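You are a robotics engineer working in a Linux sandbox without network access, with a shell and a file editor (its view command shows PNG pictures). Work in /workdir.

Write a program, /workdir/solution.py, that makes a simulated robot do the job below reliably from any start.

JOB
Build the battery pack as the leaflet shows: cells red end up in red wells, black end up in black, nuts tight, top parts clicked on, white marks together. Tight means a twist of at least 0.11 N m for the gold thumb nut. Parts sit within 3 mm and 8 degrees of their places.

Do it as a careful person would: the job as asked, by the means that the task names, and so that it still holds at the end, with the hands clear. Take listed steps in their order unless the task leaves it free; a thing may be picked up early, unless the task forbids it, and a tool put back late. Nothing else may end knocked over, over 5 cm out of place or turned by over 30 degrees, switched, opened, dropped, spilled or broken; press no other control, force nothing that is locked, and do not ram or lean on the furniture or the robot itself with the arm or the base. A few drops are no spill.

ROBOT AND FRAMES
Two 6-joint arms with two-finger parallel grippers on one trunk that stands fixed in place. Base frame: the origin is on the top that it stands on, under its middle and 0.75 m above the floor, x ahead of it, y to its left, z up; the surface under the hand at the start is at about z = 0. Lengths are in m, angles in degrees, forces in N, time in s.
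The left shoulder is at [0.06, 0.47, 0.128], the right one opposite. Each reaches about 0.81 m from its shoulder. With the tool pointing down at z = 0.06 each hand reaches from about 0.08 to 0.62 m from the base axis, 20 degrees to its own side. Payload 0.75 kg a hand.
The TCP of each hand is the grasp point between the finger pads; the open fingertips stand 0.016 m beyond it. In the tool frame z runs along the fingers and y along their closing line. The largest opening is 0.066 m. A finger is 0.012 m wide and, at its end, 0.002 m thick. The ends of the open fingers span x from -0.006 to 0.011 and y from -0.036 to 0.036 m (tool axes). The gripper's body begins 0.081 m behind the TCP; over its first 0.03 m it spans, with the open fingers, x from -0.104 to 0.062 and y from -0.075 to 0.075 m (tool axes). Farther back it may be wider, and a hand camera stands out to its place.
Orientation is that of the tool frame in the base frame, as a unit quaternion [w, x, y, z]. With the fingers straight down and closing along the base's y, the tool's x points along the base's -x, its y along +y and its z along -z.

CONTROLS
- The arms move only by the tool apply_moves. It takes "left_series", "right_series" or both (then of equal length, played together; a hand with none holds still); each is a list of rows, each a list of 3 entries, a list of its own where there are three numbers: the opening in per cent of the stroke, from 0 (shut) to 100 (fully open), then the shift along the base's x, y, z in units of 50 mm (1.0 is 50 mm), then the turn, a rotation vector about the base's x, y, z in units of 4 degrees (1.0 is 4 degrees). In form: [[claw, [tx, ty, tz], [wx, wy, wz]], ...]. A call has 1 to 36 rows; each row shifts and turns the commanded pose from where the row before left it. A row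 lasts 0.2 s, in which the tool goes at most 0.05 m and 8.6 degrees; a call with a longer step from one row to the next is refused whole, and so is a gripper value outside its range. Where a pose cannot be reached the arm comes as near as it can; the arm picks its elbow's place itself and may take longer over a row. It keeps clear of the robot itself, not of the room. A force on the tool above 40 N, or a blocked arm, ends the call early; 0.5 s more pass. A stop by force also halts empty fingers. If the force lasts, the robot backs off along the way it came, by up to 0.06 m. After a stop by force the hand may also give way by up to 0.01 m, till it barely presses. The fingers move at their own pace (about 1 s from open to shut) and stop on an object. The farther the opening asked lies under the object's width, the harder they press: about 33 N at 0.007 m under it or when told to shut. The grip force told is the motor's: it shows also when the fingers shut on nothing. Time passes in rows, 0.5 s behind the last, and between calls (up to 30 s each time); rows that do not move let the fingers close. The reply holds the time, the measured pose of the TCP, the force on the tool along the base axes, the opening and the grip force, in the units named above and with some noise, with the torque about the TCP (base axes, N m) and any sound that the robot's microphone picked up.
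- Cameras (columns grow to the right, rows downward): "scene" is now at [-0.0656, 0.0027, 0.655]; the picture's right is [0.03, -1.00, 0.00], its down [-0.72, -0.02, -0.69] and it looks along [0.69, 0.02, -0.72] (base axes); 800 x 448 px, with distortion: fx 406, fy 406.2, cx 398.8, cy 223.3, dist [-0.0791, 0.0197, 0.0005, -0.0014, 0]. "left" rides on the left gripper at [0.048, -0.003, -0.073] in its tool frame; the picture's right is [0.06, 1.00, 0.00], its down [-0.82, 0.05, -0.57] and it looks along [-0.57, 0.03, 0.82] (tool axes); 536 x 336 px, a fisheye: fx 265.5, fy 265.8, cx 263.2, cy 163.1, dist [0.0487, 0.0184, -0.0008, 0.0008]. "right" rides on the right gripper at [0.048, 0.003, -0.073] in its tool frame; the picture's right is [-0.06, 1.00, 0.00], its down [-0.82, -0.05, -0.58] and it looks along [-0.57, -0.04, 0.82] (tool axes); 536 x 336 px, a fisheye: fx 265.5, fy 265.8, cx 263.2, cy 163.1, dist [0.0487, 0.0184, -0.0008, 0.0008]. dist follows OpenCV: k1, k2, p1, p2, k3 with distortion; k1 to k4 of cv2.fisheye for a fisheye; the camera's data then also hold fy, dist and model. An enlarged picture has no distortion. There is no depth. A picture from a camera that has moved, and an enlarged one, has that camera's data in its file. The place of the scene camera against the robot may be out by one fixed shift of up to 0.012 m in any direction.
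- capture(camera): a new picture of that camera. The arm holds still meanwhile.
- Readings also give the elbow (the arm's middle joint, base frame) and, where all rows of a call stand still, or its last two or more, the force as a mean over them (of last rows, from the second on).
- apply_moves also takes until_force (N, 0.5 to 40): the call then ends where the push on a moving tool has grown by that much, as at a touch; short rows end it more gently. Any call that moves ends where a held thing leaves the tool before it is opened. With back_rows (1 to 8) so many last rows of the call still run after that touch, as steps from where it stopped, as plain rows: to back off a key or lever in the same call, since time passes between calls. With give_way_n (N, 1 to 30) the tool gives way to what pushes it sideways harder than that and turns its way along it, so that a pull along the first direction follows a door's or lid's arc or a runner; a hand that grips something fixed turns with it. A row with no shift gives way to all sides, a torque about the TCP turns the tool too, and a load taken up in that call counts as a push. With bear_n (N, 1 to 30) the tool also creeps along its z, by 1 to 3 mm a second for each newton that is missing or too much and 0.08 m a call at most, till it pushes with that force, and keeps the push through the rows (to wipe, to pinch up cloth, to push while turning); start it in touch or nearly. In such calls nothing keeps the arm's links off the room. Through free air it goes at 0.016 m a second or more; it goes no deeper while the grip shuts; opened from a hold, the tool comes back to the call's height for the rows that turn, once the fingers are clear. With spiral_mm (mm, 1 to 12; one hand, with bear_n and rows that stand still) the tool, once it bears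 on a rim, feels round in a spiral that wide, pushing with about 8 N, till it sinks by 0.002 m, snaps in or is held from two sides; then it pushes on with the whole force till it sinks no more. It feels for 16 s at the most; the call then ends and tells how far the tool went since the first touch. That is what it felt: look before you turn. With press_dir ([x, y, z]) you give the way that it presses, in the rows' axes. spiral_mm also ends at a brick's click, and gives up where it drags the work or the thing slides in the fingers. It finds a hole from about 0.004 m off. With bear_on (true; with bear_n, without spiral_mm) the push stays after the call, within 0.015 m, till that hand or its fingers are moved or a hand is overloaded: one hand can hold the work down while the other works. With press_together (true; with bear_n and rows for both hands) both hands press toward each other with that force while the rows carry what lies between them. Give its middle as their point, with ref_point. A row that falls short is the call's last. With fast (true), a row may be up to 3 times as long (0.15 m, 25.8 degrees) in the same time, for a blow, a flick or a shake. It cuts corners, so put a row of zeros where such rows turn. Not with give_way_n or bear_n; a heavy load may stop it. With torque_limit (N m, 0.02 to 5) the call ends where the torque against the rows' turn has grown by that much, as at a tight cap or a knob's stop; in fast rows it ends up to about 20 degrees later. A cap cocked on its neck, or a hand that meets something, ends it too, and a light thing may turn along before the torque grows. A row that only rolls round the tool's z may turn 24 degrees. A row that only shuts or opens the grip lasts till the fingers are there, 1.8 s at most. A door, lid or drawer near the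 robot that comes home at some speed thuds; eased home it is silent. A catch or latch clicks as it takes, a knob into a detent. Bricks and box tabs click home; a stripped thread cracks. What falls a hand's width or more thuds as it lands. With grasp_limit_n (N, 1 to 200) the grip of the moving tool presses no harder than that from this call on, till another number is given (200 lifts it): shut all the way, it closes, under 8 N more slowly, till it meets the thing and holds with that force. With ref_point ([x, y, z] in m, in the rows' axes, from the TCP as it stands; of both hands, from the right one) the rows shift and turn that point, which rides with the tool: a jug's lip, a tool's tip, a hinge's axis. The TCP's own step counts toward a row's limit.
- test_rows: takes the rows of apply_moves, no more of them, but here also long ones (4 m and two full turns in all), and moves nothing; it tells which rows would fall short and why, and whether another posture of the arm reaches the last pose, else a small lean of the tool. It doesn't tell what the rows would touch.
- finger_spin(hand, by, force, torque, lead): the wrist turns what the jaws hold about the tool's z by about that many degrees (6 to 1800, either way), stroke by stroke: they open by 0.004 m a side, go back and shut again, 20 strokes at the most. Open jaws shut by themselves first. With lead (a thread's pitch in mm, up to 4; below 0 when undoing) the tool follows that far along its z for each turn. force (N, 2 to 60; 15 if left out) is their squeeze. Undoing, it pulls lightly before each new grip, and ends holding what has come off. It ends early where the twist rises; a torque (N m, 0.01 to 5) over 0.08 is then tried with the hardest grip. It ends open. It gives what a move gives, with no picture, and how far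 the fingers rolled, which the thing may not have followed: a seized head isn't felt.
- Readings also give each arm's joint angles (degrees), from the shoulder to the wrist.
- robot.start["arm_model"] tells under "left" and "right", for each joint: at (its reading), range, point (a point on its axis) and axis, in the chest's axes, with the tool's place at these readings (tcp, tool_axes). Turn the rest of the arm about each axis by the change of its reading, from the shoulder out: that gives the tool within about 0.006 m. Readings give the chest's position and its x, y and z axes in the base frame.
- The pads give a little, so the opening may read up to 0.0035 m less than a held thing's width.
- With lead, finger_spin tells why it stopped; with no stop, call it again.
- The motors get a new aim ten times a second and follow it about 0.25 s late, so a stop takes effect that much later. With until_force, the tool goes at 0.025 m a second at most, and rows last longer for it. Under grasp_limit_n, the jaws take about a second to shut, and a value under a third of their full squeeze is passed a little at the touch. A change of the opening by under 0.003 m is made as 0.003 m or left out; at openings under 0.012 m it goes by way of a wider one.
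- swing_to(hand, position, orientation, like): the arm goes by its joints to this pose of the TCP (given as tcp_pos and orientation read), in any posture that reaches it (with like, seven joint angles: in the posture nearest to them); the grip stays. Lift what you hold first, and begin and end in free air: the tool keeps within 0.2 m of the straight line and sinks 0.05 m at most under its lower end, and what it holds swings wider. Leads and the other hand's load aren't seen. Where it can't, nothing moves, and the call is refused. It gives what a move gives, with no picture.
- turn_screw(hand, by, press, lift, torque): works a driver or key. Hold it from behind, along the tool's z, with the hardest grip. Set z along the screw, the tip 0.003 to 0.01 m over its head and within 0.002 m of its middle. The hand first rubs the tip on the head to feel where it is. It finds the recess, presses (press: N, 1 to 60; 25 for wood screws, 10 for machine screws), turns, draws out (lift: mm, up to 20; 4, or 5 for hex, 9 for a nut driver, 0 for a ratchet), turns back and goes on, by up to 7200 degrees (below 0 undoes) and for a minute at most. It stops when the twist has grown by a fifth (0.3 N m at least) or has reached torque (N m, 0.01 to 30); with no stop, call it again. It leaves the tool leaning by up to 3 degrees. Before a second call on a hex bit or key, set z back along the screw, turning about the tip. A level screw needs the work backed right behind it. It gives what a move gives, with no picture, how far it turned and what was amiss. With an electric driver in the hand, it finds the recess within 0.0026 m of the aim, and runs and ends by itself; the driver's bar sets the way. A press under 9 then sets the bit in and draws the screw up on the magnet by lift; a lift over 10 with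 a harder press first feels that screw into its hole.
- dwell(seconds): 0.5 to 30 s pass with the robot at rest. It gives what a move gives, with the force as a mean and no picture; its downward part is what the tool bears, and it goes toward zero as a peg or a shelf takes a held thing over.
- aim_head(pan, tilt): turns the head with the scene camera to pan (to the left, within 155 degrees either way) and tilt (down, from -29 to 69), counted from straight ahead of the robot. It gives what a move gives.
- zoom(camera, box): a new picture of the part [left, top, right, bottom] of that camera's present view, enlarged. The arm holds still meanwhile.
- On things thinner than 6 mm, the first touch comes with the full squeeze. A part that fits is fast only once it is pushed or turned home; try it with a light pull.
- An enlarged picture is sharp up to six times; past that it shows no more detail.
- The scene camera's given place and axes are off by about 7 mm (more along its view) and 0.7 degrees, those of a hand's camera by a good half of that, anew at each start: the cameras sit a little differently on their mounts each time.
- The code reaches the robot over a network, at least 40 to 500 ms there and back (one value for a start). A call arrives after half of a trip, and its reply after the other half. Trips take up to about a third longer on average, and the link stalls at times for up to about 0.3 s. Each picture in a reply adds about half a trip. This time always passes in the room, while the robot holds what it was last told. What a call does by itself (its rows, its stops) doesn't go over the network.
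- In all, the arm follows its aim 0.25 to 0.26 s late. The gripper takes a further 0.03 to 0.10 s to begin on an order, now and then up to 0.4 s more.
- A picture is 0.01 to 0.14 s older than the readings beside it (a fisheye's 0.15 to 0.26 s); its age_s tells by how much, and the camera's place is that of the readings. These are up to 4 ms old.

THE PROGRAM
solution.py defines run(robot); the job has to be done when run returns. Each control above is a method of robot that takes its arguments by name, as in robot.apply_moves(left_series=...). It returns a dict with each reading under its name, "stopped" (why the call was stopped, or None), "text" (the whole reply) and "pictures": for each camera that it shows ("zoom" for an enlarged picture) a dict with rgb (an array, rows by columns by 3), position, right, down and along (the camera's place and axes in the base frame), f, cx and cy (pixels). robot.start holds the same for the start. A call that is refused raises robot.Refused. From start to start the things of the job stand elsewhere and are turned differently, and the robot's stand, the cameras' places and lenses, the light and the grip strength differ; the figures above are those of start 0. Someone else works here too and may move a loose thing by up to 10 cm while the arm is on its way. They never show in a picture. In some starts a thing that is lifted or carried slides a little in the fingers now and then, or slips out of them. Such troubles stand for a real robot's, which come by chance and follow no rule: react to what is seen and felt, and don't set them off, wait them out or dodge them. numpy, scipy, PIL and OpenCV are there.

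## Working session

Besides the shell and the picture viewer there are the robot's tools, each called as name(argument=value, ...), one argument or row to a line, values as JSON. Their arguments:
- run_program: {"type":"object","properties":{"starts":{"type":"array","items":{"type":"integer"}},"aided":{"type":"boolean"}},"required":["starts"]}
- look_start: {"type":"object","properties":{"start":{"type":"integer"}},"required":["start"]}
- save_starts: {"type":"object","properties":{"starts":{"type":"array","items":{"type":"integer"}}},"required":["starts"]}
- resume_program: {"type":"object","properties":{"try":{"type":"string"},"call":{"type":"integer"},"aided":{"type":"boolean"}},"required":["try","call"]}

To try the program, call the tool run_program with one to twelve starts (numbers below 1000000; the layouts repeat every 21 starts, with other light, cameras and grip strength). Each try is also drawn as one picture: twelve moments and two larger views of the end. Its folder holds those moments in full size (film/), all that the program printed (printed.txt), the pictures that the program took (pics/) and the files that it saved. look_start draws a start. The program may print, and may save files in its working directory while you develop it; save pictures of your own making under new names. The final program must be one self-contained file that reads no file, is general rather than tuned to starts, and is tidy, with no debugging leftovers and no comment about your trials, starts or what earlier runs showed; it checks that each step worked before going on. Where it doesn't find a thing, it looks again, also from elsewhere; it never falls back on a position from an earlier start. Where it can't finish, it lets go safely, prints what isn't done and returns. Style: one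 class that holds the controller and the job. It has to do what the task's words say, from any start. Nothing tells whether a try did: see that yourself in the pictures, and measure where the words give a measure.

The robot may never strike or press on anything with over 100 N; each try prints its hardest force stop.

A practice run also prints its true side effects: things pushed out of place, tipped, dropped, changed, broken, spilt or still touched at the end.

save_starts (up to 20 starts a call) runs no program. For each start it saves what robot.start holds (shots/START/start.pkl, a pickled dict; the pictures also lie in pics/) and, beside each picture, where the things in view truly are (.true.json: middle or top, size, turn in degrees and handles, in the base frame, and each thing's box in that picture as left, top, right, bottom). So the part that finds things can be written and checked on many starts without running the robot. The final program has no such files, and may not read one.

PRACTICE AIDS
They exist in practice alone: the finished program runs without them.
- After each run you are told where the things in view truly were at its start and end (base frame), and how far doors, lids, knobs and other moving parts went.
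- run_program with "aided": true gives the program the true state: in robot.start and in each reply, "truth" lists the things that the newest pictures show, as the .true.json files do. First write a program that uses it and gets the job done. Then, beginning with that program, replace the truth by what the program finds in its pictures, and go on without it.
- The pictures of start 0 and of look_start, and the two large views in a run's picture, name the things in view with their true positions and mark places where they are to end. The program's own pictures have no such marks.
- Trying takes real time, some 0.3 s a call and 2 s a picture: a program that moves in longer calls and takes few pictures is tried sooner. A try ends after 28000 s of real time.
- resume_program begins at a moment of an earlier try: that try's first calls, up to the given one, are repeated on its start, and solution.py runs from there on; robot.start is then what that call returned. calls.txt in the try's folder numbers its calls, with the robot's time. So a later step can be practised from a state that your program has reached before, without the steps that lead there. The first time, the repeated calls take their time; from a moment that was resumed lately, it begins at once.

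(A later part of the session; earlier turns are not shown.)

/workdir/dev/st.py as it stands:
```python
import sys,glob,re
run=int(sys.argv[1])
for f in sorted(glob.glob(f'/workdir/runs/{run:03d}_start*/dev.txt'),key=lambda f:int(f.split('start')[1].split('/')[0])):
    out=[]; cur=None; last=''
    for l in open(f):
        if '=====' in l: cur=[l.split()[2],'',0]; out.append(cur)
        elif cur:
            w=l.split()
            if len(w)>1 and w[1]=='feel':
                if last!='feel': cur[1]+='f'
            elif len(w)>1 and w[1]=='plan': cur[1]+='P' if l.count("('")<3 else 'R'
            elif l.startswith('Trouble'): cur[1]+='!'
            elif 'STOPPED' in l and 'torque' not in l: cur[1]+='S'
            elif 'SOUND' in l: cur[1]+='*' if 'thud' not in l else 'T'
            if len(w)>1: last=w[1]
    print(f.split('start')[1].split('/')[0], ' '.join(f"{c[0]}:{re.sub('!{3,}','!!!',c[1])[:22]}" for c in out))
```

run_program(
  starts=[128,129,133,135,137,138,140,142,143,144,145,146],
)

```text
start 128: the program ran to its end; ended at 2198 s after 1311 calls; force stops 0; side effects: none; picture: runs/034_start128/film.png
truly, at the start (base frame, m): pack cell middle [0.551, -0.056, 0.038], turned -21.0 degrees; pack cell middle [0.525, -0.195, 0.038], turned 90.0 degrees; pack cell middle [0.528, -0.286, 0.038], turned -76.0 degrees; pack cell middle [0.383, -0.088, 0.038], turned -92.0 degrees; pack cell middle [0.465, -0.195, 0.038], turned 90.0 degrees; pack cell middle [0.401, -0.335, 0.038], turned 137.0 degrees; cell spacer frame middle [0.365, -0.22, 0.022], turned 90.0 degrees; cell link middle [0.455, 0.23, 0.016], turned 82.0 degrees; cell link middle [0.351, 0.106, 0.016], turned 66.0 degrees; cell link middle [0.383, 0.416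, 0.016], turned -32.0 degrees; pack cover middle [0.36, 0.28, 0.025], turned 90.0 degrees; gold thumb nut middle [0.47, 0.421, 0.012], turned -8.0 degrees; balance module middle [0.52, 0.241, 0.011], turned 10.0 degrees; green plug-in fuse middle [0.47, 0.36, 0.01], turned -49.0 degrees; yellow dust cap middle [0.541, 0.306, 0.013], turned 123.0 degrees; cell holder middle [0.44, 0.03, 0.058], turned 90.0 degrees
truly, at the end (base frame, m): pack cell middle [0.427, 0.067, 0.05], turned -6.0 degrees; pack cell middle [0.426, 0.029, 0.05], turned -46.0 degrees; pack cell middle [0.459, 0.029, 0.05], turned -122.0 degrees; pack cell middle [0.425, -0.009, 0.05], turned 59.0 degrees; pack cell middle [0.459, -0.01, 0.05], turned -78.0 degrees; cell spacer frame middle [0.443, 0.029, 0.066], turned 89.0 degrees; cell link middle [0.444, 0.066, 0.087], turned 88.0 degrees; cell link middle [0.443, 0.029, 0.087], turned 88.0 degrees; cell link middle [0.442, -0.009, 0.087], turned 88.0 degrees; pack cover middle [0.444, 0.029, 0.106], turned 89.0 degrees; gold thumb nut middle [0.441, -0.049, 0.111], turned 109.0 degrees; gold thumb nut middle [0.445, 0.107, 0.111], turned -75.0 degrees; balance module middle [0.443, 0.002, 0.11], turned 89.0 degrees; green plug-in fuse middle [0.432, 0.045, 0.119], turned 89.0 degrees; yellow dust cap middle [0.456, 0.068, 0.112], turned 47.0 degrees
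The pack is built.

start 129: the program ran to its end; ended at 2018 s after 1376 calls; force stops 0; side effects: none; picture: runs/034_start129/film.png
truly, at the start (base frame, m): pack cell middle [0.536, -0.081, 0.038], turned -66.0 degrees; pack cell middle [0.525, -0.195, 0.038], turned 90.0 degrees; pack cell middle [0.519, -0.289, 0.038], turned -52.0 degrees; pack cell middle [0.465, -0.14, 0.038], turned 90.0 degrees; pack cell middle [0.422, -0.224, 0.038], turned 84.0 degrees; pack cell middle [0.465, -0.25, 0.038], turned 90.0 degrees; cell spacer frame middle [0.365, -0.22, 0.022], turned 90.0 degrees; cell link middle [0.351, -0.035, 0.016], turned -1.0 degrees; cell link middle [0.451, 0.216, 0.016], turned 139.0 degrees; cell link middle [0.527, 0.469, 0.011], turned -109.0 degrees; pack cover middle [0.36, 0.28, 0.025], turned 90.0 degrees; gold thumb nut middle [0.535, -0.343, 0.012], turned -45.0 degrees; gold thumb nut middle [0.446, 0.371, 0.012], turned 86.0 degrees; balance module middle [0.347, 0.059, 0.011], turned -39.0 degrees; green plug-in fuse middle [0.467, 0.324, 0.01], turned -27.0 degrees; yellow dust cap middle [0.426, 0.412, 0.013], turned -81.0 degrees
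truly, at the end (base frame, m): pack cell middle [0.453, 0.03, 0.05], turned -81.0 degrees; pack cell middle [0.42, 0.068, 0.05], turned 91.0 degrees; pack cell middle [0.453, -0.008, 0.05], turned 95.0 degrees; pack cell middle [0.42, -0.008, 0.05], turned 89.0 degrees; pack cell middle [0.42, 0.03, 0.05], turned -14.0 degrees; cell spacer frame middle [0.436, 0.03, 0.066], turned 90.0 degrees; cell link middle [0.437, -0.008, 0.087], turned -89.0 degrees; cell link middle [0.436, 0.069, 0.087], turned 90.0 degrees; cell link middle [0.437, 0.03, 0.087], turned -89.0 degrees; pack cover middle [0.436, 0.03, 0.106], turned 91.0 degrees; gold thumb nut middle [0.437, -0.048, 0.111], turned -56.0 degrees; gold thumb nut middle [0.436, 0.108, 0.111], turned 0.0 degrees; balance module middle [0.437, 0.003, 0.11], turned 91.0 degrees; green plug-in fuse middle [0.425, 0.046, 0.119], turned 90.0 degrees; yellow dust cap middle [0.448, 0.071, 0.112], turned -170.0 degrees
Trouble: the nut is no longer where it was.
The pack is built.

start 133: the program ran to its end; ended at 2553 s after 1659 calls; force stops 0; side effects: none; picture: runs/034_start133/film.png
truly, at the start (base frame, m): pack cell middle [0.625, -0.14, 0.038], turned 90.0 degrees; pack cell middle [0.625, -0.195, 0.038], turned 90.0 degrees; pack cell middle [0.635, -0.3, 0.038], turned 167.0 degrees; pack cell middle [0.451, 0.029, 0.038], turned -19.0 degrees; pack cell middle [0.565, -0.195, 0.038], turned 90.0 degrees; pack cell middle [0.53, -0.327, 0.038], turned 51.0 degrees; cell spacer frame middle [0.465, -0.22, 0.022], turned 90.0 degrees; cell link middle [0.435, 0.137, 0.016], turned -55.0 degrees; cell link middle [0.564, 0.24, 0.016], turned -102.0 degrees; cell link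 middle [0.592, 0.325, 0.016], turned 22.0 degrees; pack cover middle [0.417, 0.318, 0.022], turned -80.0 degrees; gold thumb nut middle [0.633, -0.366, 0.012], turned 167.0 degrees; gold thumb nut middle [0.575, 0.459, 0.009], turned 125.0 degrees; balance module middle [0.656, 0.129, 0.011], turned -95.0 degrees; green plug-in fuse middle [0.663, 0.36, 0.011], turned -68.0 degrees; yellow dust cap middle [0.508, 0.416, 0.013], turned 147.0 degrees
truly, at the end (base frame, m): pack cell middle [0.514, -0.007, 0.05], turned 43.0 degrees; pack cell middle [0.515, 0.031, 0.05], turned 44.0 degrees; pack cell middle [0.515, 0.069, 0.05], turned -133.0 degrees; pack cell middle [0.547, -0.007, 0.05], turned -22.0 degrees; cell spacer frame middle [0.531, 0.031, 0.066], turned 90.0 degrees; cell link middle [0.531, 0.069, 0.087], turned 90.0 degrees; cell link middle [0.531, -0.007, 0.087], turned -91.0 degrees; cell link middle [0.531, 0.031, 0.087], turned 90.0 degrees; pack cover middle [0.531, 0.032, 0.106], turned 90.0 degrees; gold thumb nut middle [0.531, -0.047, 0.111], turned 168.0 degrees; gold thumb nut middle [0.531, 0.109, 0.111], turned 129.0 degrees; balance module middle [0.531, 0.005, 0.11], turned 90.0 degrees; green plug-in fuse middle [0.519, 0.048, 0.119], turned 92.0 degrees; yellow dust cap middle [0.543, 0.072, 0.112], turned 120.0 degrees
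Trouble: the right arm was stopped (stopped in row 7 (right hand): the held thing left the tool; the commanded
Trouble: the left hand cannot set the cover down as it holds it.
Trouble: the nut has turned too far in the fingers.
The pack is built.

start 135: the program ran to its end; ended at 2260 s after 1478 calls; force stops 0; side effects: none; picture: runs/034_start135/film.png
truly, at the start (base frame, m): pack cell middle [0.575, -0.14, 0.038], turned 90.0 degrees; pack cell middle [0.575, -0.195, 0.038], turned 90.0 degrees; pack cell middle [0.564, -0.327, 0.038], turned 12.0 degrees; pack cell middle [0.387, 0.059, 0.038], turned -54.0 degrees; pack cell middle [0.515, -0.195, 0.038], turned 90.0 degrees; pack cell middle [0.521, -0.29, 0.038], turned -177.0 degrees; cell spacer frame middle [0.415, -0.22, 0.022], turned 90.0 degrees; cell link middle [0.433, 0.195, 0.016], turned -119.0 degrees; cell link middle [0.416, 0.261, 0.016], turned -71.0 degrees; cell link middle [0.512, 0.426, 0.016], turned 82.0 degrees; pack cover middle [0.432, 0.43, 0.019], turned -94.0 degrees; gold thumb nut middle [0.639, -0.41, 0.007], turned 20.0 degrees; gold thumb nut middle [0.58, 0.469, 0.007], turned -166.0 degrees; balance module middle [0.561, 0.199, 0.011], turned -84.0 degrees; green plug-in fuse middle [0.585, 0.43, 0.011], turned 32.0 degrees; yellow dust cap middle [0.592, 0.342, 0.013], turned 6.0 degrees
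truly, at the end (base frame, m): pack cell middle [0.505, 0.068, 0.05], turned -30.0 degrees; pack cell middle [0.472, -0.007, 0.05], turned 90.0 degrees; pack cell middle [0.504, -0.008, 0.05], turned 3.0 degrees; pack cell middle [0.505, 0.03, 0.05], turned -29.0 degrees; pack cell middle [0.472, 0.068, 0.05], turned 105.0 degrees; pack cell middle [0.472, 0.03, 0.05], turned -137.0 degrees; cell spacer frame middle [0.488, 0.03, 0.066], turned 90.0 degrees; cell link middle [0.488, -0.008, 0.087], turned -92.0 degrees; cell link middle [0.488, 0.068, 0.087], turned 89.0 degrees; cell link middle [0.488, 0.03, 0.087], turned 90.0 degrees; pack cover middle [0.489, 0.031, 0.106], turned 90.0 degrees; gold thumb nut middle [0.487, -0.047, 0.111], turned 60.0 degrees; gold thumb nut middle [0.489, 0.109, 0.111], turned 173.0 degrees; balance module middle [0.488, 0.004, 0.11], turned 89.0 degrees; green plug-in fuse middle [0.477, 0.047, 0.119], turned 88.0 degrees; yellow dust cap middle [0.501, 0.071, 0.112], turned -55.0 degrees
The pack is built.

start 137: the program ran to its end; ended at 2720 s after 1604 calls; force stops 0; side effects: none; picture: runs/034_start137/film.png
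truly, at the start (base frame, m): pack cell middle [0.652, -0.087, 0.038], turned -45.0 degrees; pack cell middle [0.625, -0.195, 0.038], turned 90.0 degrees; pack cell middle [0.625, -0.25, 0.038], turned 90.0 degrees; pack cell middle [0.451, 0.112, 0.038], turned 171.0 degrees; pack cell middle [0.565, -0.195, 0.038], turned 90.0 degrees; pack cell middle [0.565, -0.25, 0.038], turned 90.0 degrees; cell spacer frame middle [0.465, -0.22, 0.022], turned 90.0 degrees; cell link middle [0.438, 0.05, 0.016], turned 2.0 degrees; cell link middle [0.68, 0.143, 0.015], turned -106.0 degrees; cell link middle [0.612, 0.333, 0.016], turned 117.0 degrees; pack cover middle [0.46, 0.28, 0.025], turned 90.0 degrees; gold thumb nut middle [0.624, -0.329, 0.012], turned 18.0 degrees; gold thumb nut middle [0.547, 0.425, 0.012], turned -85.0 degrees; balance module middle [0.699, 0.408, 0.006], turned -87.0 degrees; green plug-in fuse middle [0.503, 0.395, 0.01], turned 14.0 degrees; yellow dust cap middle [0.547, 0.389, 0.013], turned 73.0 degrees
truly, at the end (base frame, m): pack cell middle [0.556, 0.069, 0.05], turned 3.0 degrees; pack cell middle [0.524, -0.007, 0.05], turned 75.0 degrees; pack cell middle [0.524, 0.031, 0.05], turned 179.0 degrees; pack cell middle [0.524, 0.069, 0.05], turned 58.0 degrees; cell spacer frame middle [0.54, 0.031, 0.066], turned 90.0 degrees; cell link middle [0.54, 0.07, 0.087], turned 90.0 degrees; cell link middle [0.54, 0.031, 0.087], turned -90.0 degrees; cell link middle [0.54, -0.006, 0.087], turned 90.0 degrees; pack cover middle [0.54, 0.032, 0.106], turned 91.0 degrees; gold thumb nut middle [0.54, -0.047, 0.111], turned 12.0 degrees; gold thumb nut middle [0.54, 0.109, 0.111], turned -128.0 degrees; balance module middle [0.54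, 0.005, 0.11], turned 91.0 degrees; green plug-in fuse middle [0.527, 0.047, 0.119], turned 91.0 degrees; yellow dust cap middle [0.551, 0.072, 0.112], turned 42.0 degrees
Trouble: the left hand cannot set the cell down as it holds it.
Trouble: no way was found to bring a part to its place.
Trouble: no way was found to bring a part to its place.
Trouble: no way was found to bring a part to its place.
Trouble: no way was found to bring a part to its place.
Trouble: no way was found to bring a part to its place.
Trouble: no way was found to bring a part to its place.
Trouble: no way was found to bring a part to its place.
Trouble: no way was found to bring a part to its place.
Trouble: the module is no longer where it was.
The pack is built.

start 138: the program ran to its end; ended at 2170 s after 1392 calls; force stops 0; side effects: none; picture: runs/034_start138/film.png
truly, at the start (base frame, m): pack cell middle [0.575, -0.102, 0.038], turned 179.0 degrees; pack cell middle [0.575, -0.195, 0.038], turned 90.0 degrees; pack cell middle [0.554, -0.292, 0.038], turned -170.0 degrees; pack cell middle [0.397, 0.048, 0.038], turned -123.0 degrees; pack cell middle [0.515, -0.195, 0.038], turned 90.0 degrees; pack cell middle [0.513, -0.339, 0.038], turned 76.0 degrees; cell spacer frame middle [0.415, -0.22, 0.022], turned 90.0 degrees; cell link middle [0.383, 0.096, 0.016], turned -101.0 degrees; cell link middle [0.61, 0.16, 0.016], turned -1.0 degrees; cell link middle [0.565, 0.31, 0.016], turned 90.0 degrees; pack cover middle [0.421, 0.406, 0.02], turned 86.0 degrees; balance module middle [0.383, -0.026, 0.011], turned 79.0 degrees; green plug-in fuse middle [0.519, 0.391, 0.01], turned -37.0 degrees; yellow dust cap middle [0.507, 0.336, 0.013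], turned -2.0 degrees; battery pack leaflet middle [0.213, 0.095, 0.133], turned 85.0 degrees; cell holder middle [0.49, 0.03, 0.058], turned 90.0 degrees
truly, at the end (base frame, m): pack cell middle [0.474, 0.066, 0.05], turned -165.0 degrees; pack cell middle [0.474, -0.009, 0.05], turned 111.0 degrees; pack cell middle [0.507, 0.029, 0.05], turned -108.0 degrees; pack cell middle [0.474, 0.028, 0.05], turned -28.0 degrees; pack cell middle [0.507, -0.009, 0.05], turned -25.0 degrees; cell spacer frame middle [0.49, 0.029, 0.066], turned -90.0 degrees; cell link middle [0.49, -0.009, 0.087], turned -90.0 degrees; cell link middle [0.49, 0.066, 0.087], turned -91.0 degrees; cell link middle [0.49, 0.029, 0.087], turned 91.0 degrees; pack cover middle [0.491, 0.028, 0.106], turned 91.0 degrees; gold thumb nut middle [0.49, -0.049, 0.111], turned 52.0 degrees; gold thumb nut middle [0.49, 0.107, 0.111], turned -53.0 degrees; balance module middle [0.491, 0.001, 0.11], turned 91.0 degrees; green plug-in fuse middle [0.479, 0.044, 0.119], turned 91.0 degrees; yellow dust cap middle [0.502, 0.069, 0.112], turned -47.0 degrees
The pack is built.

start 140: the program ran to its end; ended at 2091 s after 1371 calls; force stops 2, the hardest at 47 N; side effects: none; picture: runs/034_start140/film.png
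truly, at the start (base frame, m): pack cell middle [0.484, -0.091, 0.038], turned -162.0 degrees; pack cell middle [0.525, -0.195, 0.038], turned 90.0 degrees; pack cell middle [0.525, -0.25, 0.038], turned 90.0 degrees; pack cell middle [0.346, 0.07, 0.038], turned -160.0 degrees; pack cell middle [0.428, -0.219, 0.038], turned -62.0 degrees; pack cell middle [0.465, -0.25, 0.038], turned 90.0 degrees; cell spacer frame middle [0.365, -0.22, 0.022], turned 90.0 degrees; cell link middle [0.439, 0.178, 0.016], turned 24.0 degrees; cell link middle [0.541, 0.219, 0.016], turned 123.0 degrees; cell link middle [0.453, 0.412, 0.016], turned 26.0 degrees; pack cover middle [0.344, 0.289, 0.025], turned 110.0 degrees; gold thumb nut middle [0.569, -0.357, 0.012], turned 57.0 degrees; gold thumb nut middle [0.542, 0.433, 0.012], turned 7.0 degrees; balance module middle [0.549, -0.029, 0.011], turned -178.0 degrees; green plug-in fuse middle [0.538, 0.296, 0.01], turned -47.0 degrees; yellow dust cap middle [0.538, 0.36, 0.013], turned 68.0 degrees
truly, at the end (base frame, m): pack cell middle [0.41, 0.071, 0.05], turned -143.0 degrees; pack cell middle [0.414, -0.005, 0.05], turned -177.0 degrees; pack cell middle [0.412, 0.033, 0.05], turned -44.0 degrees; pack cell middle [0.445, 0.035, 0.05], turned -176.0 degrees; pack cell middle [0.447, -0.003, 0.05], turned 73.0 degrees; pack cell middle [0.442, 0.072, 0.05], turned -33.0 degrees; cell spacer frame middle [0.428, 0.034, 0.066], turned 93.0 degrees; cell link middle [0.426, 0.072, 0.087], turned 93.0 degrees; cell link middle [0.43, -0.004, 0.087], turned 93.0 degrees; cell link middle [0.429, 0.034, 0.087], turned 94.0 degrees; pack cover middle [0.428, 0.033, 0.106], turned 93.0 degrees; gold thumb nut middle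 [0.433, -0.044, 0.111], turned 48.0 degrees; gold thumb nut middle [0.424, 0.112, 0.111], turned -46.0 degrees; balance module middle [0.429, 0.006, 0.11], turned 93.0 degrees; green plug-in fuse middle [0.415, 0.048, 0.119], turned 92.0 degrees; yellow dust cap middle [0.438, 0.073, 0.112], turned -18.0 degrees
Trouble: the holder has moved.
The pack is built.

start 142: the program ran to its end; ended at 2209 s after 1297 calls; force stops 0; side effects: none; picture: runs/034_start142/film.png
truly, at the start (base frame, m): pack cell middle [0.552, -0.019, 0.038], turned -130.0 degrees; pack cell middle [0.525, -0.195, 0.038], turned 90.0 degrees; pack cell middle [0.525, -0.25, 0.038], turned 90.0 degrees; pack cell middle [0.364, -0.018, 0.038], turned -99.0 degrees; pack cell middle [0.377, -0.102, 0.038], turned 156.0 degrees; pack cell middle [0.426, -0.338, 0.038], turned 73.0 degrees; cell spacer frame middle [0.365, -0.22, 0.022], turned 90.0 degrees; cell link middle [0.515, 0.19, 0.016], turned 90.0 degrees; cell link middle [0.532, 0.265, 0.016], turned 76.0 degrees; cell link middle [0.333, 0.285, 0.016], turned 77.0 degrees; pack cover middle [0.506, 0.436, 0.017], turned -121.0 degrees; gold thumb nut middle [0.533, -0.339, 0.012], turned -64.0 degrees; gold thumb nut middle [0.438, 0.339, 0.012], turned -46.0 degrees; balance module middle [0.44, 0.2, 0.011], turned 90.0 degrees; green plug-in fuse middle [0.53, 0.318, 0.01], turned -10.0 degrees; yellow dust cap middle [0.368, 0.401, 0.013], turned 46.0 degrees
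truly, at the end (base frame, m): pack cell middle [0.425, 0.029, 0.05], turned 101.0 degrees; pack cell middle [0.426, -0.009, 0.05], turned 92.0 degrees; pack cell middle [0.458, 0.03, 0.05], turned -23.0 degrees; pack cell middle [0.424, 0.067, 0.05], turned 158.0 degrees; cell spacer frame middle [0.442, 0.03, 0.066], turned 91.0 degrees; cell link middle [0.442, -0.008, 0.087], turned 91.0 degrees; cell link middle [0.442, 0.03, 0.087], turned 91.0 degrees; cell link middle [0.441, 0.068, 0.087], turned -89.0 degrees; pack cover middle [0.441, 0.028, 0.106], turned 91.0 degrees; gold thumb nut middle [0.443, -0.049, 0.111], turned -29.0 degrees; gold thumb nut middle [0.44, 0.107, 0.111], turned -80.0 degrees; balance module middle [0.442, 0.001, 0.11], turned 91.0 degrees; green plug-in fuse middle [0.429, 0.044, 0.119], turned 90.0 degrees; yellow dust cap middle [0.453, 0.069, 0.112], turned -42.0 degrees
The pack is built.

start 143: the program ran to its end; ended at 2206 s after 1438 calls; force stops 0; side effects: none; picture: runs/034_start143/film.png
truly, at the start (base frame, m): pack cell middle [0.508, -0.098, 0.038], turned 168.0 degrees; pack cell middle [0.525, -0.195, 0.038], turned 90.0 degrees; pack cell middle [0.525, -0.25, 0.038], turned 90.0 degrees; pack cell middle [0.349, 0.072, 0.038], turned -167.0 degrees; pack cell middle [0.465, -0.195, 0.038], turned 90.0 degrees; pack cell middle [0.435, -0.317, 0.038], turned 146.0 degrees; cell spacer frame middle [0.365, -0.22, 0.022], turned 90.0 degrees; cell link middle [0.58, 0.175, 0.015], turned 84.0 degrees; cell link middle [0.58, 0.263, 0.015], turned -94.0 degrees; cell link middle [0.545, 0.4, 0.016], turned -100.0 degrees; pack cover middle [0.335, 0.343, 0.024], turned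 -17.0 degrees; gold thumb nut middle [0.528, -0.317, 0.012], turned 138.0 degrees; gold thumb nut middle [0.382, 0.409, 0.012], turned -148.0 degrees; balance module middle [0.44, 0.2, 0.011], turned 90.0 degrees; green plug-in fuse middle [0.534, 0.472, 0.005], turned -11.0 degrees; yellow dust cap middle [0.486, 0.403, 0.013], turned -154.0 degrees
truly, at the end (base frame, m): pack cell middle [0.421, -0.009, 0.05], turned 92.0 degrees; pack cell middle [0.42, 0.029, 0.05], turned -57.0 degrees; pack cell middle [0.452, 0.03, 0.05], turned -77.0 degrees; pack cell middle [0.419, 0.067, 0.05], turned 106.0 degrees; pack cell middle [0.453, -0.008, 0.05], turned -127.0 degrees; cell spacer frame middle [0.436, 0.03, 0.066], turned 91.0 degrees; cell link middle [0.436, 0.03, 0.087], turned 91.0 degrees; cell link middle [0.437, -0.008, 0.087], turned -89.0 degrees; cell link middle [0.435, 0.067, 0.087], turned -89.0 degrees; pack cover middle [0.436, 0.03, 0.106], turned 91.0 degrees; gold thumb nut middle [0.438, -0.049, 0.111], turned 125.0 degrees; gold thumb nut middle [0.434, 0.107, 0.111], turned 164.0 degrees; balance module middle [0.437, 0.003, 0.11], turned 91.0 degrees; green plug-in fuse middle [0.424, 0.046, 0.119], turned -88.0 degrees; yellow dust cap middle [0.448, 0.07, 0.112], turned 116.0 degrees
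The pack is built.

start 144: the program ran to its end; ended at 2566 s after 1408 calls; force stops 0; side effects: none; picture: runs/034_start144/film.png
truly, at the start (base frame, m): pack cell middle [0.525, -0.14, 0.038], turned 90.0 degrees; pack cell middle [0.525, -0.195, 0.038], turned 90.0 degrees; pack cell middle [0.551, -0.291, 0.038], turned -38.0 degrees; pack cell middle [0.425, -0.148, 0.038], turned -128.0 degrees; pack cell middle [0.42, -0.224, 0.038], turned 8.0 degrees; pack cell middle [0.446, -0.314, 0.038], turned -89.0 degrees; cell spacer frame middle [0.365, -0.22, 0.022], turned 90.0 degrees; cell link middle [0.546, 0.059, 0.016], turned -23.0 degrees; cell link middle [0.345, 0.174, 0.016], turned 44.0 degrees; cell link middle [0.558, 0.449, 0.015], turned -171.0 degrees; pack cover middle [0.412, 0.433, 0.016], turned -167.0 degrees; gold thumb nut middle [0.552, -0.335, 0.012], turned -68.0 degrees; gold thumb nut middle [0.333, 0.292, 0.012], turned 84.0 degrees; balance module middle [0.425, 0.193, 0.011], turned -124.0 degrees; green plug-in fuse middle [0.414, 0.278, 0.01], turned -161.0 degrees; yellow dust cap middle [0.472, 0.356, 0.013], turned 4.0 degrees
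truly, at the end (base frame, m): pack cell middle [0.424, -0.01, 0.05], turned 75.0 degrees; pack cell middle [0.425, 0.066, 0.05], turned 91.0 degrees; pack cell middle [0.424, 0.028, 0.05], turned 84.0 degrees; pack cell middle [0.457, 0.028, 0.05], turned -144.0 degrees; pack cell middle [0.457, 0.066, 0.05], turned 172.0 degrees; pack cell middle [0.457, -0.01, 0.05], turned 134.0 degrees; cell spacer frame middle [0.441, 0.028, 0.066], turned 90.0 degrees; cell link middle [0.441, 0.066, 0.087], turned 91.0 degrees; cell link middle [0.44, -0.009, 0.087], turned 90.0 degrees; cell link middle [0.441, 0.029, 0.087], turned 89.0 degrees; pack cover middle [0.441, 0.029, 0.106], turned 89.0 degrees; gold thumb nut middle [0.442, 0.106, 0.111], turned -90.0 degrees; gold thumb nut middle [0.44, -0.05, 0.111], turned -113.0 degrees; balance module middle [0.441, 0.002, 0.11], turned 89.0 degrees; green plug-in fuse middle [0.428, 0.045, 0.119], turned 89.0 degrees; yellow dust cap middle [0.454, 0.068, 0.112], turned 19.0 degrees
The pack is built.

start 145: the program ran to its end; ended at 2592 s after 1509 calls; force stops 0; side effects: none; picture: runs/034_start145/film.png
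truly, at the start (base frame, m): pack cell middle [0.597, -0.063, 0.038], turned -85.0 degrees; pack cell middle [0.575, -0.195, 0.038], turned 90.0 degrees; pack cell middle [0.552, -0.327, 0.038], turned -118.0 degrees; pack cell middle [0.405, 0.095, 0.038], turned 128.0 degrees; pack cell middle [0.515, -0.195, 0.038], turned 90.0 degrees; pack cell middle [0.515, -0.25, 0.038], turned 90.0 degrees; cell spacer frame middle [0.415, -0.22, 0.022], turned 90.0 degrees; cell link middle [0.393, 0.05, 0.016], turned -97.0 degrees; cell link middle [0.529, 0.272, 0.016], turned 51.0 degrees; cell link middle [0.56, 0.334, 0.016], turned -94.0 degrees; pack cover middle [0.522, 0.455, 0.017], turned 149.0 degrees; gold thumb nut middle [0.59, -0.461, 0.007], turned -19.0 degrees; gold thumb nut middle [0.612, 0.282, 0.012], turned 169.0 degrees; balance module middle [0.428, 0.257, 0.011], turned -40.0 degrees; green plug-in fuse middle [0.368, 0.307, 0.011], turned 77.0 degrees; yellow dust cap middle [0.44, 0.303, 0.013], turned -7.0 degrees
truly, at the end (base frame, m): pack cell middle [0.467, -0.008, 0.05], turned -132.0 degrees; pack cell middle [0.468, 0.03, 0.05], turned -105.0 degrees; pack cell middle [0.5, 0.029, 0.05], turned 139.0 degrees; pack cell middle [0.469, 0.068, 0.05], turned 102.0 degrees; cell spacer frame middle [0.484, 0.029, 0.066], turned 89.0 degrees; cell link middle [0.483, -0.008, 0.087], turned -91.0 degrees; cell link middle [0.485, 0.067, 0.087], turned 89.0 degrees; cell link middle [0.484, 0.029, 0.087], turned -91.0 degrees; pack cover middle [0.484, 0.03, 0.106], turned 89.0 degrees; gold thumb nut middle [0.483, -0.049, 0.111], turned -6.0 degrees; gold thumb nut middle [0.486, 0.107, 0.111], turned 121.0 degrees; balance module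 middle [0.484, 0.003, 0.11], turned 89.0 degrees; green plug-in fuse middle [0.473, 0.046, 0.119], turned 88.0 degrees; yellow dust cap middle [0.497, 0.069, 0.112], turned -36.0 degrees
The pack is built.

start 146: the program ran to its end; ended at 1963 s after 1302 calls; force stops 0; side effects: none; picture: runs/034_start146/film.png
truly, at the start (base frame, m): pack cell middle [0.522, -0.096, 0.038], turned -44.0 degrees; pack cell middle [0.525, -0.195, 0.038], turned 90.0 degrees; pack cell middle [0.552, -0.325, 0.038], turned 23.0 degrees; pack cell middle [0.369, -0.048, 0.038], turned 97.0 degrees; pack cell middle [0.428, -0.141, 0.038], turned 156.0 degrees; pack cell middle [0.409, -0.332, 0.038], turned -80.0 degrees; cell spacer frame middle [0.365, -0.22, 0.022], turned 90.0 degrees; cell link middle [0.523, 0.163, 0.016], turned -101.0 degrees; cell link middle [0.599, 0.217, 0.011], turned -180.0 degrees; cell link middle [0.451, 0.427, 0.016], turned 73.0 degrees; pack cover middle [0.295, 0.323, 0.019], turned 151.0 degrees; gold thumb nut middle [0.5, -0.311, 0.012], turned 151.0 degrees; gold thumb nut middle [0.51, 0.41, 0.012], turned 14.0 degrees; balance module middle [0.369, 0.178, 0.011], turned 15.0 degrees; green plug-in fuse middle [0.531, 0.368, 0.01], turned -82.0 degrees; yellow dust cap middle [0.475, 0.347, 0.013], turned 148.0 degrees
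truly, at the end (base frame, m): pack cell middle [0.42, 0.067, 0.05], turned -29.0 degrees; pack cell middle [0.422, -0.009, 0.05], turned -180.0 degrees; pack cell middle [0.421, 0.028, 0.05], turned 24.0 degrees; pack cell middle [0.454, 0.029, 0.05], turned 98.0 degrees; pack cell middle [0.455, -0.009, 0.05], turned -127.0 degrees; pack cell middle [0.453, 0.067, 0.05], turned -103.0 degrees; cell spacer frame middle [0.437, 0.029, 0.066], turned 91.0 degrees; cell link middle [0.438, -0.009, 0.087], turned -90.0 degrees; cell link middle [0.438, 0.028, 0.087], turned 92.0 degrees; cell link middle [0.437, 0.067, 0.087], turned -89.0 degrees; pack cover middle [0.437, 0.029, 0.106], turned 91.0 degrees; gold thumb nut middle [0.44, -0.049, 0.111], turned 150.0 degrees; gold thumb nut middle [0.436, 0.107, 0.111], turned -31.0 degrees; balance module middle [0.438, 0.002, 0.11], turned 91.0 degrees; green plug-in fuse middle [0.424, 0.045, 0.119], turned 92.0 degrees; yellow dust cap middle [0.448, 0.069, 0.112], turned 55.0 degrees
The pack is built.
```

```bash
cd /workdir; ls runs/034_start137 runs/034_start137/film; python3 dev/st.py 34 | cut -c1-200; grep -n "Trouble\|=====" runs/034_start137/dev.txt | cut -c1-150
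```

```text
runs/034_start137:
calls.txt
dev.txt
film
film.png
log.pkl
pics
printed.txt
snap_0.txt
snap_1.txt
snap_10.txt
snap_11.txt
snap_12.txt
snap_13.txt
snap_14.txt
snap_15.txt
snap_2.txt
snap_3.txt
snap_4.txt
snap_5.txt
snap_6.txt
snap_7.txt
snap_8.txt
snap_9.txt
solution.py
start.pkl

runs/034_start137/film:
00_0s.png
01_45s.png
02_133s.png
03_220s.png
04_356s.png
05_700s.png
06_864s.png
07_1184s.png
08_1464s.png
09_1806s.png
10_2462s.png
11_2720s.png
128 0:Pf 1:Pf 2:Pf 3:Rf 4:Rf 5:Rf 6:Pff 7:Pf 8:Pf 9:Pf 10:Pf 11:Pf 12:Pf 13:Pf* 14:Pf* 15:Pf*
129 0:Pf 1:Pf 2:Pf 3:Rf 4:Rf 5:Rf 6:Pff 7:Pf 8:Pf 9:Pf 10:Pf 11:P!Pf 12:Pf 13:RPf* 14:Pf* 15:Pf*
133 0:Pf 1:RPf 2:Pff 3:Rf 4:Rf 5:RS!Pf 6:Pff 7:Pf 8:Pf 9:Pf 10:P!Pf 11:Pf!Pf 12:Pf 13:RPf* 14:Pf* 15:Pf*
135 0:Pf 1:Pf 2:Pf 3:Rf 4:Rf 5:Rf 6:Pff 7:Pf 8:Pf 9:Pf 10:Pff 11:Pf 12:Pf 13:RPf* 14:RPf* 15:Pf*
137 0:Pf 1:Pf 2:Pf 3:Rf 4:R!Pf 5:Rf 6:Pfff 7:Pf 8:Pf 9:!!!Pf 10:Pf 11:Pf 12:Pf 13:RP!Pf* 14:Pf* 15:Pf*
138 0:Pf 1:Pf 2:Pf 3:Rf 4:Rf 5:Rf 6:Pff 7:Pf 8:Pf 9:Pf 10:Pf 11:Pf 12:Pf 13:Pf* 14:Pf* 15:Pf*
140 0:Pf 1:Pf 2:Pf 3:Rf 4:Rf 5:Rf 6:Pff 7:Pf 8:Pf 9:Pf 10:Pf 11:Pf 12:Pf 13:Pf* 14:PfSS!Pf* 15:Pf*
142 0:Pf 1:Pf 2:Pf 3:Rf 4:Rf 5:Rf 6:Pff 7:Pf 8:Pf 9:Pf 10:Pf 11:Pf 12:Pf 13:Pf* 14:Pf* 15:Pf*
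143 0:Pf 1:Pf 2:Pf 3:RfPf 4:Rf 5:Rfff 6:Pfff 7:Pf 8:Pf 9:Pf 10:Pf 11:Pf 12:Pf 13:Pf* 14:Pf* 15:Pf*
144 0:Pf 1:Pf 2:Pf 3:Rf 4:Rf 5:Rf 6:Pff 7:Pf 8:Pf 9:RPf 10:Pf 11:Pf 12:Pf 13:RPf* 14:Pf* 15:Pf*
145 0:Pf 1:Pf 2:Pf 3:Rf 4:Rf 5:Rf 6:Pff 7:Pf 8:Pf 9:Pf 10:Pf 11:Pf 12:Pf 13:Pf* 14:RPf* 15:Pf*
146 0:Pf 1:Pf 2:Pf 3:Rf 4:Rf 5:Rf 6:Pff 7:Pf 8:Pf 9:Pf 10:Pf 11:Pf 12:Pf 13:Pf* 14:Pf* 15:Pf*
11:67 ===== 0 a cell in a red well cpu 19
29:118 ===== 1 a cell in a red well cpu 25
47:171 ===== 2 a cell in a red well cpu 34
64:220 ===== 3 a cell in a black well cpu 41
85:293 ===== 4 a cell in a black well cpu 58
93:Trouble: the left hand cannot set the cell down as it holds it.
114:400 ===== 5 a cell in a black well cpu 83
137:477 ===== 6 the spacer frame cpu 102
177:561 ===== 7 a link cpu 116
195:606 ===== 8 a link cpu 121
212:653 ===== 9 a link cpu 141
214:Trouble: no way was found to bring a part to its place.
216:Trouble: no way was found to bring a part to its place.
218:Trouble: no way was found to bring a part to its place.
220:Trouble: no way was found to bring a part to its place.
222:Trouble: no way was found to bring a part to its place.
224:Trouble: no way was found to bring a part to its place.
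226:Trouble: no way was found to bring a part to its place.
228:Trouble: no way was found to bring a part to its place.
245:734 ===== 10 the cover cpu 209
262:776 ===== 11 a thumb nut cpu 216
332:1076 ===== 12 a thumb nut cpu 251
405:1410 ===== 13 the balance module cpu 289
415:Trouble: the module is no longer where it was.
440:1508 ===== 14 the fuse cpu 304
465:1557 ===== 15 the dust cap cpu 314
```

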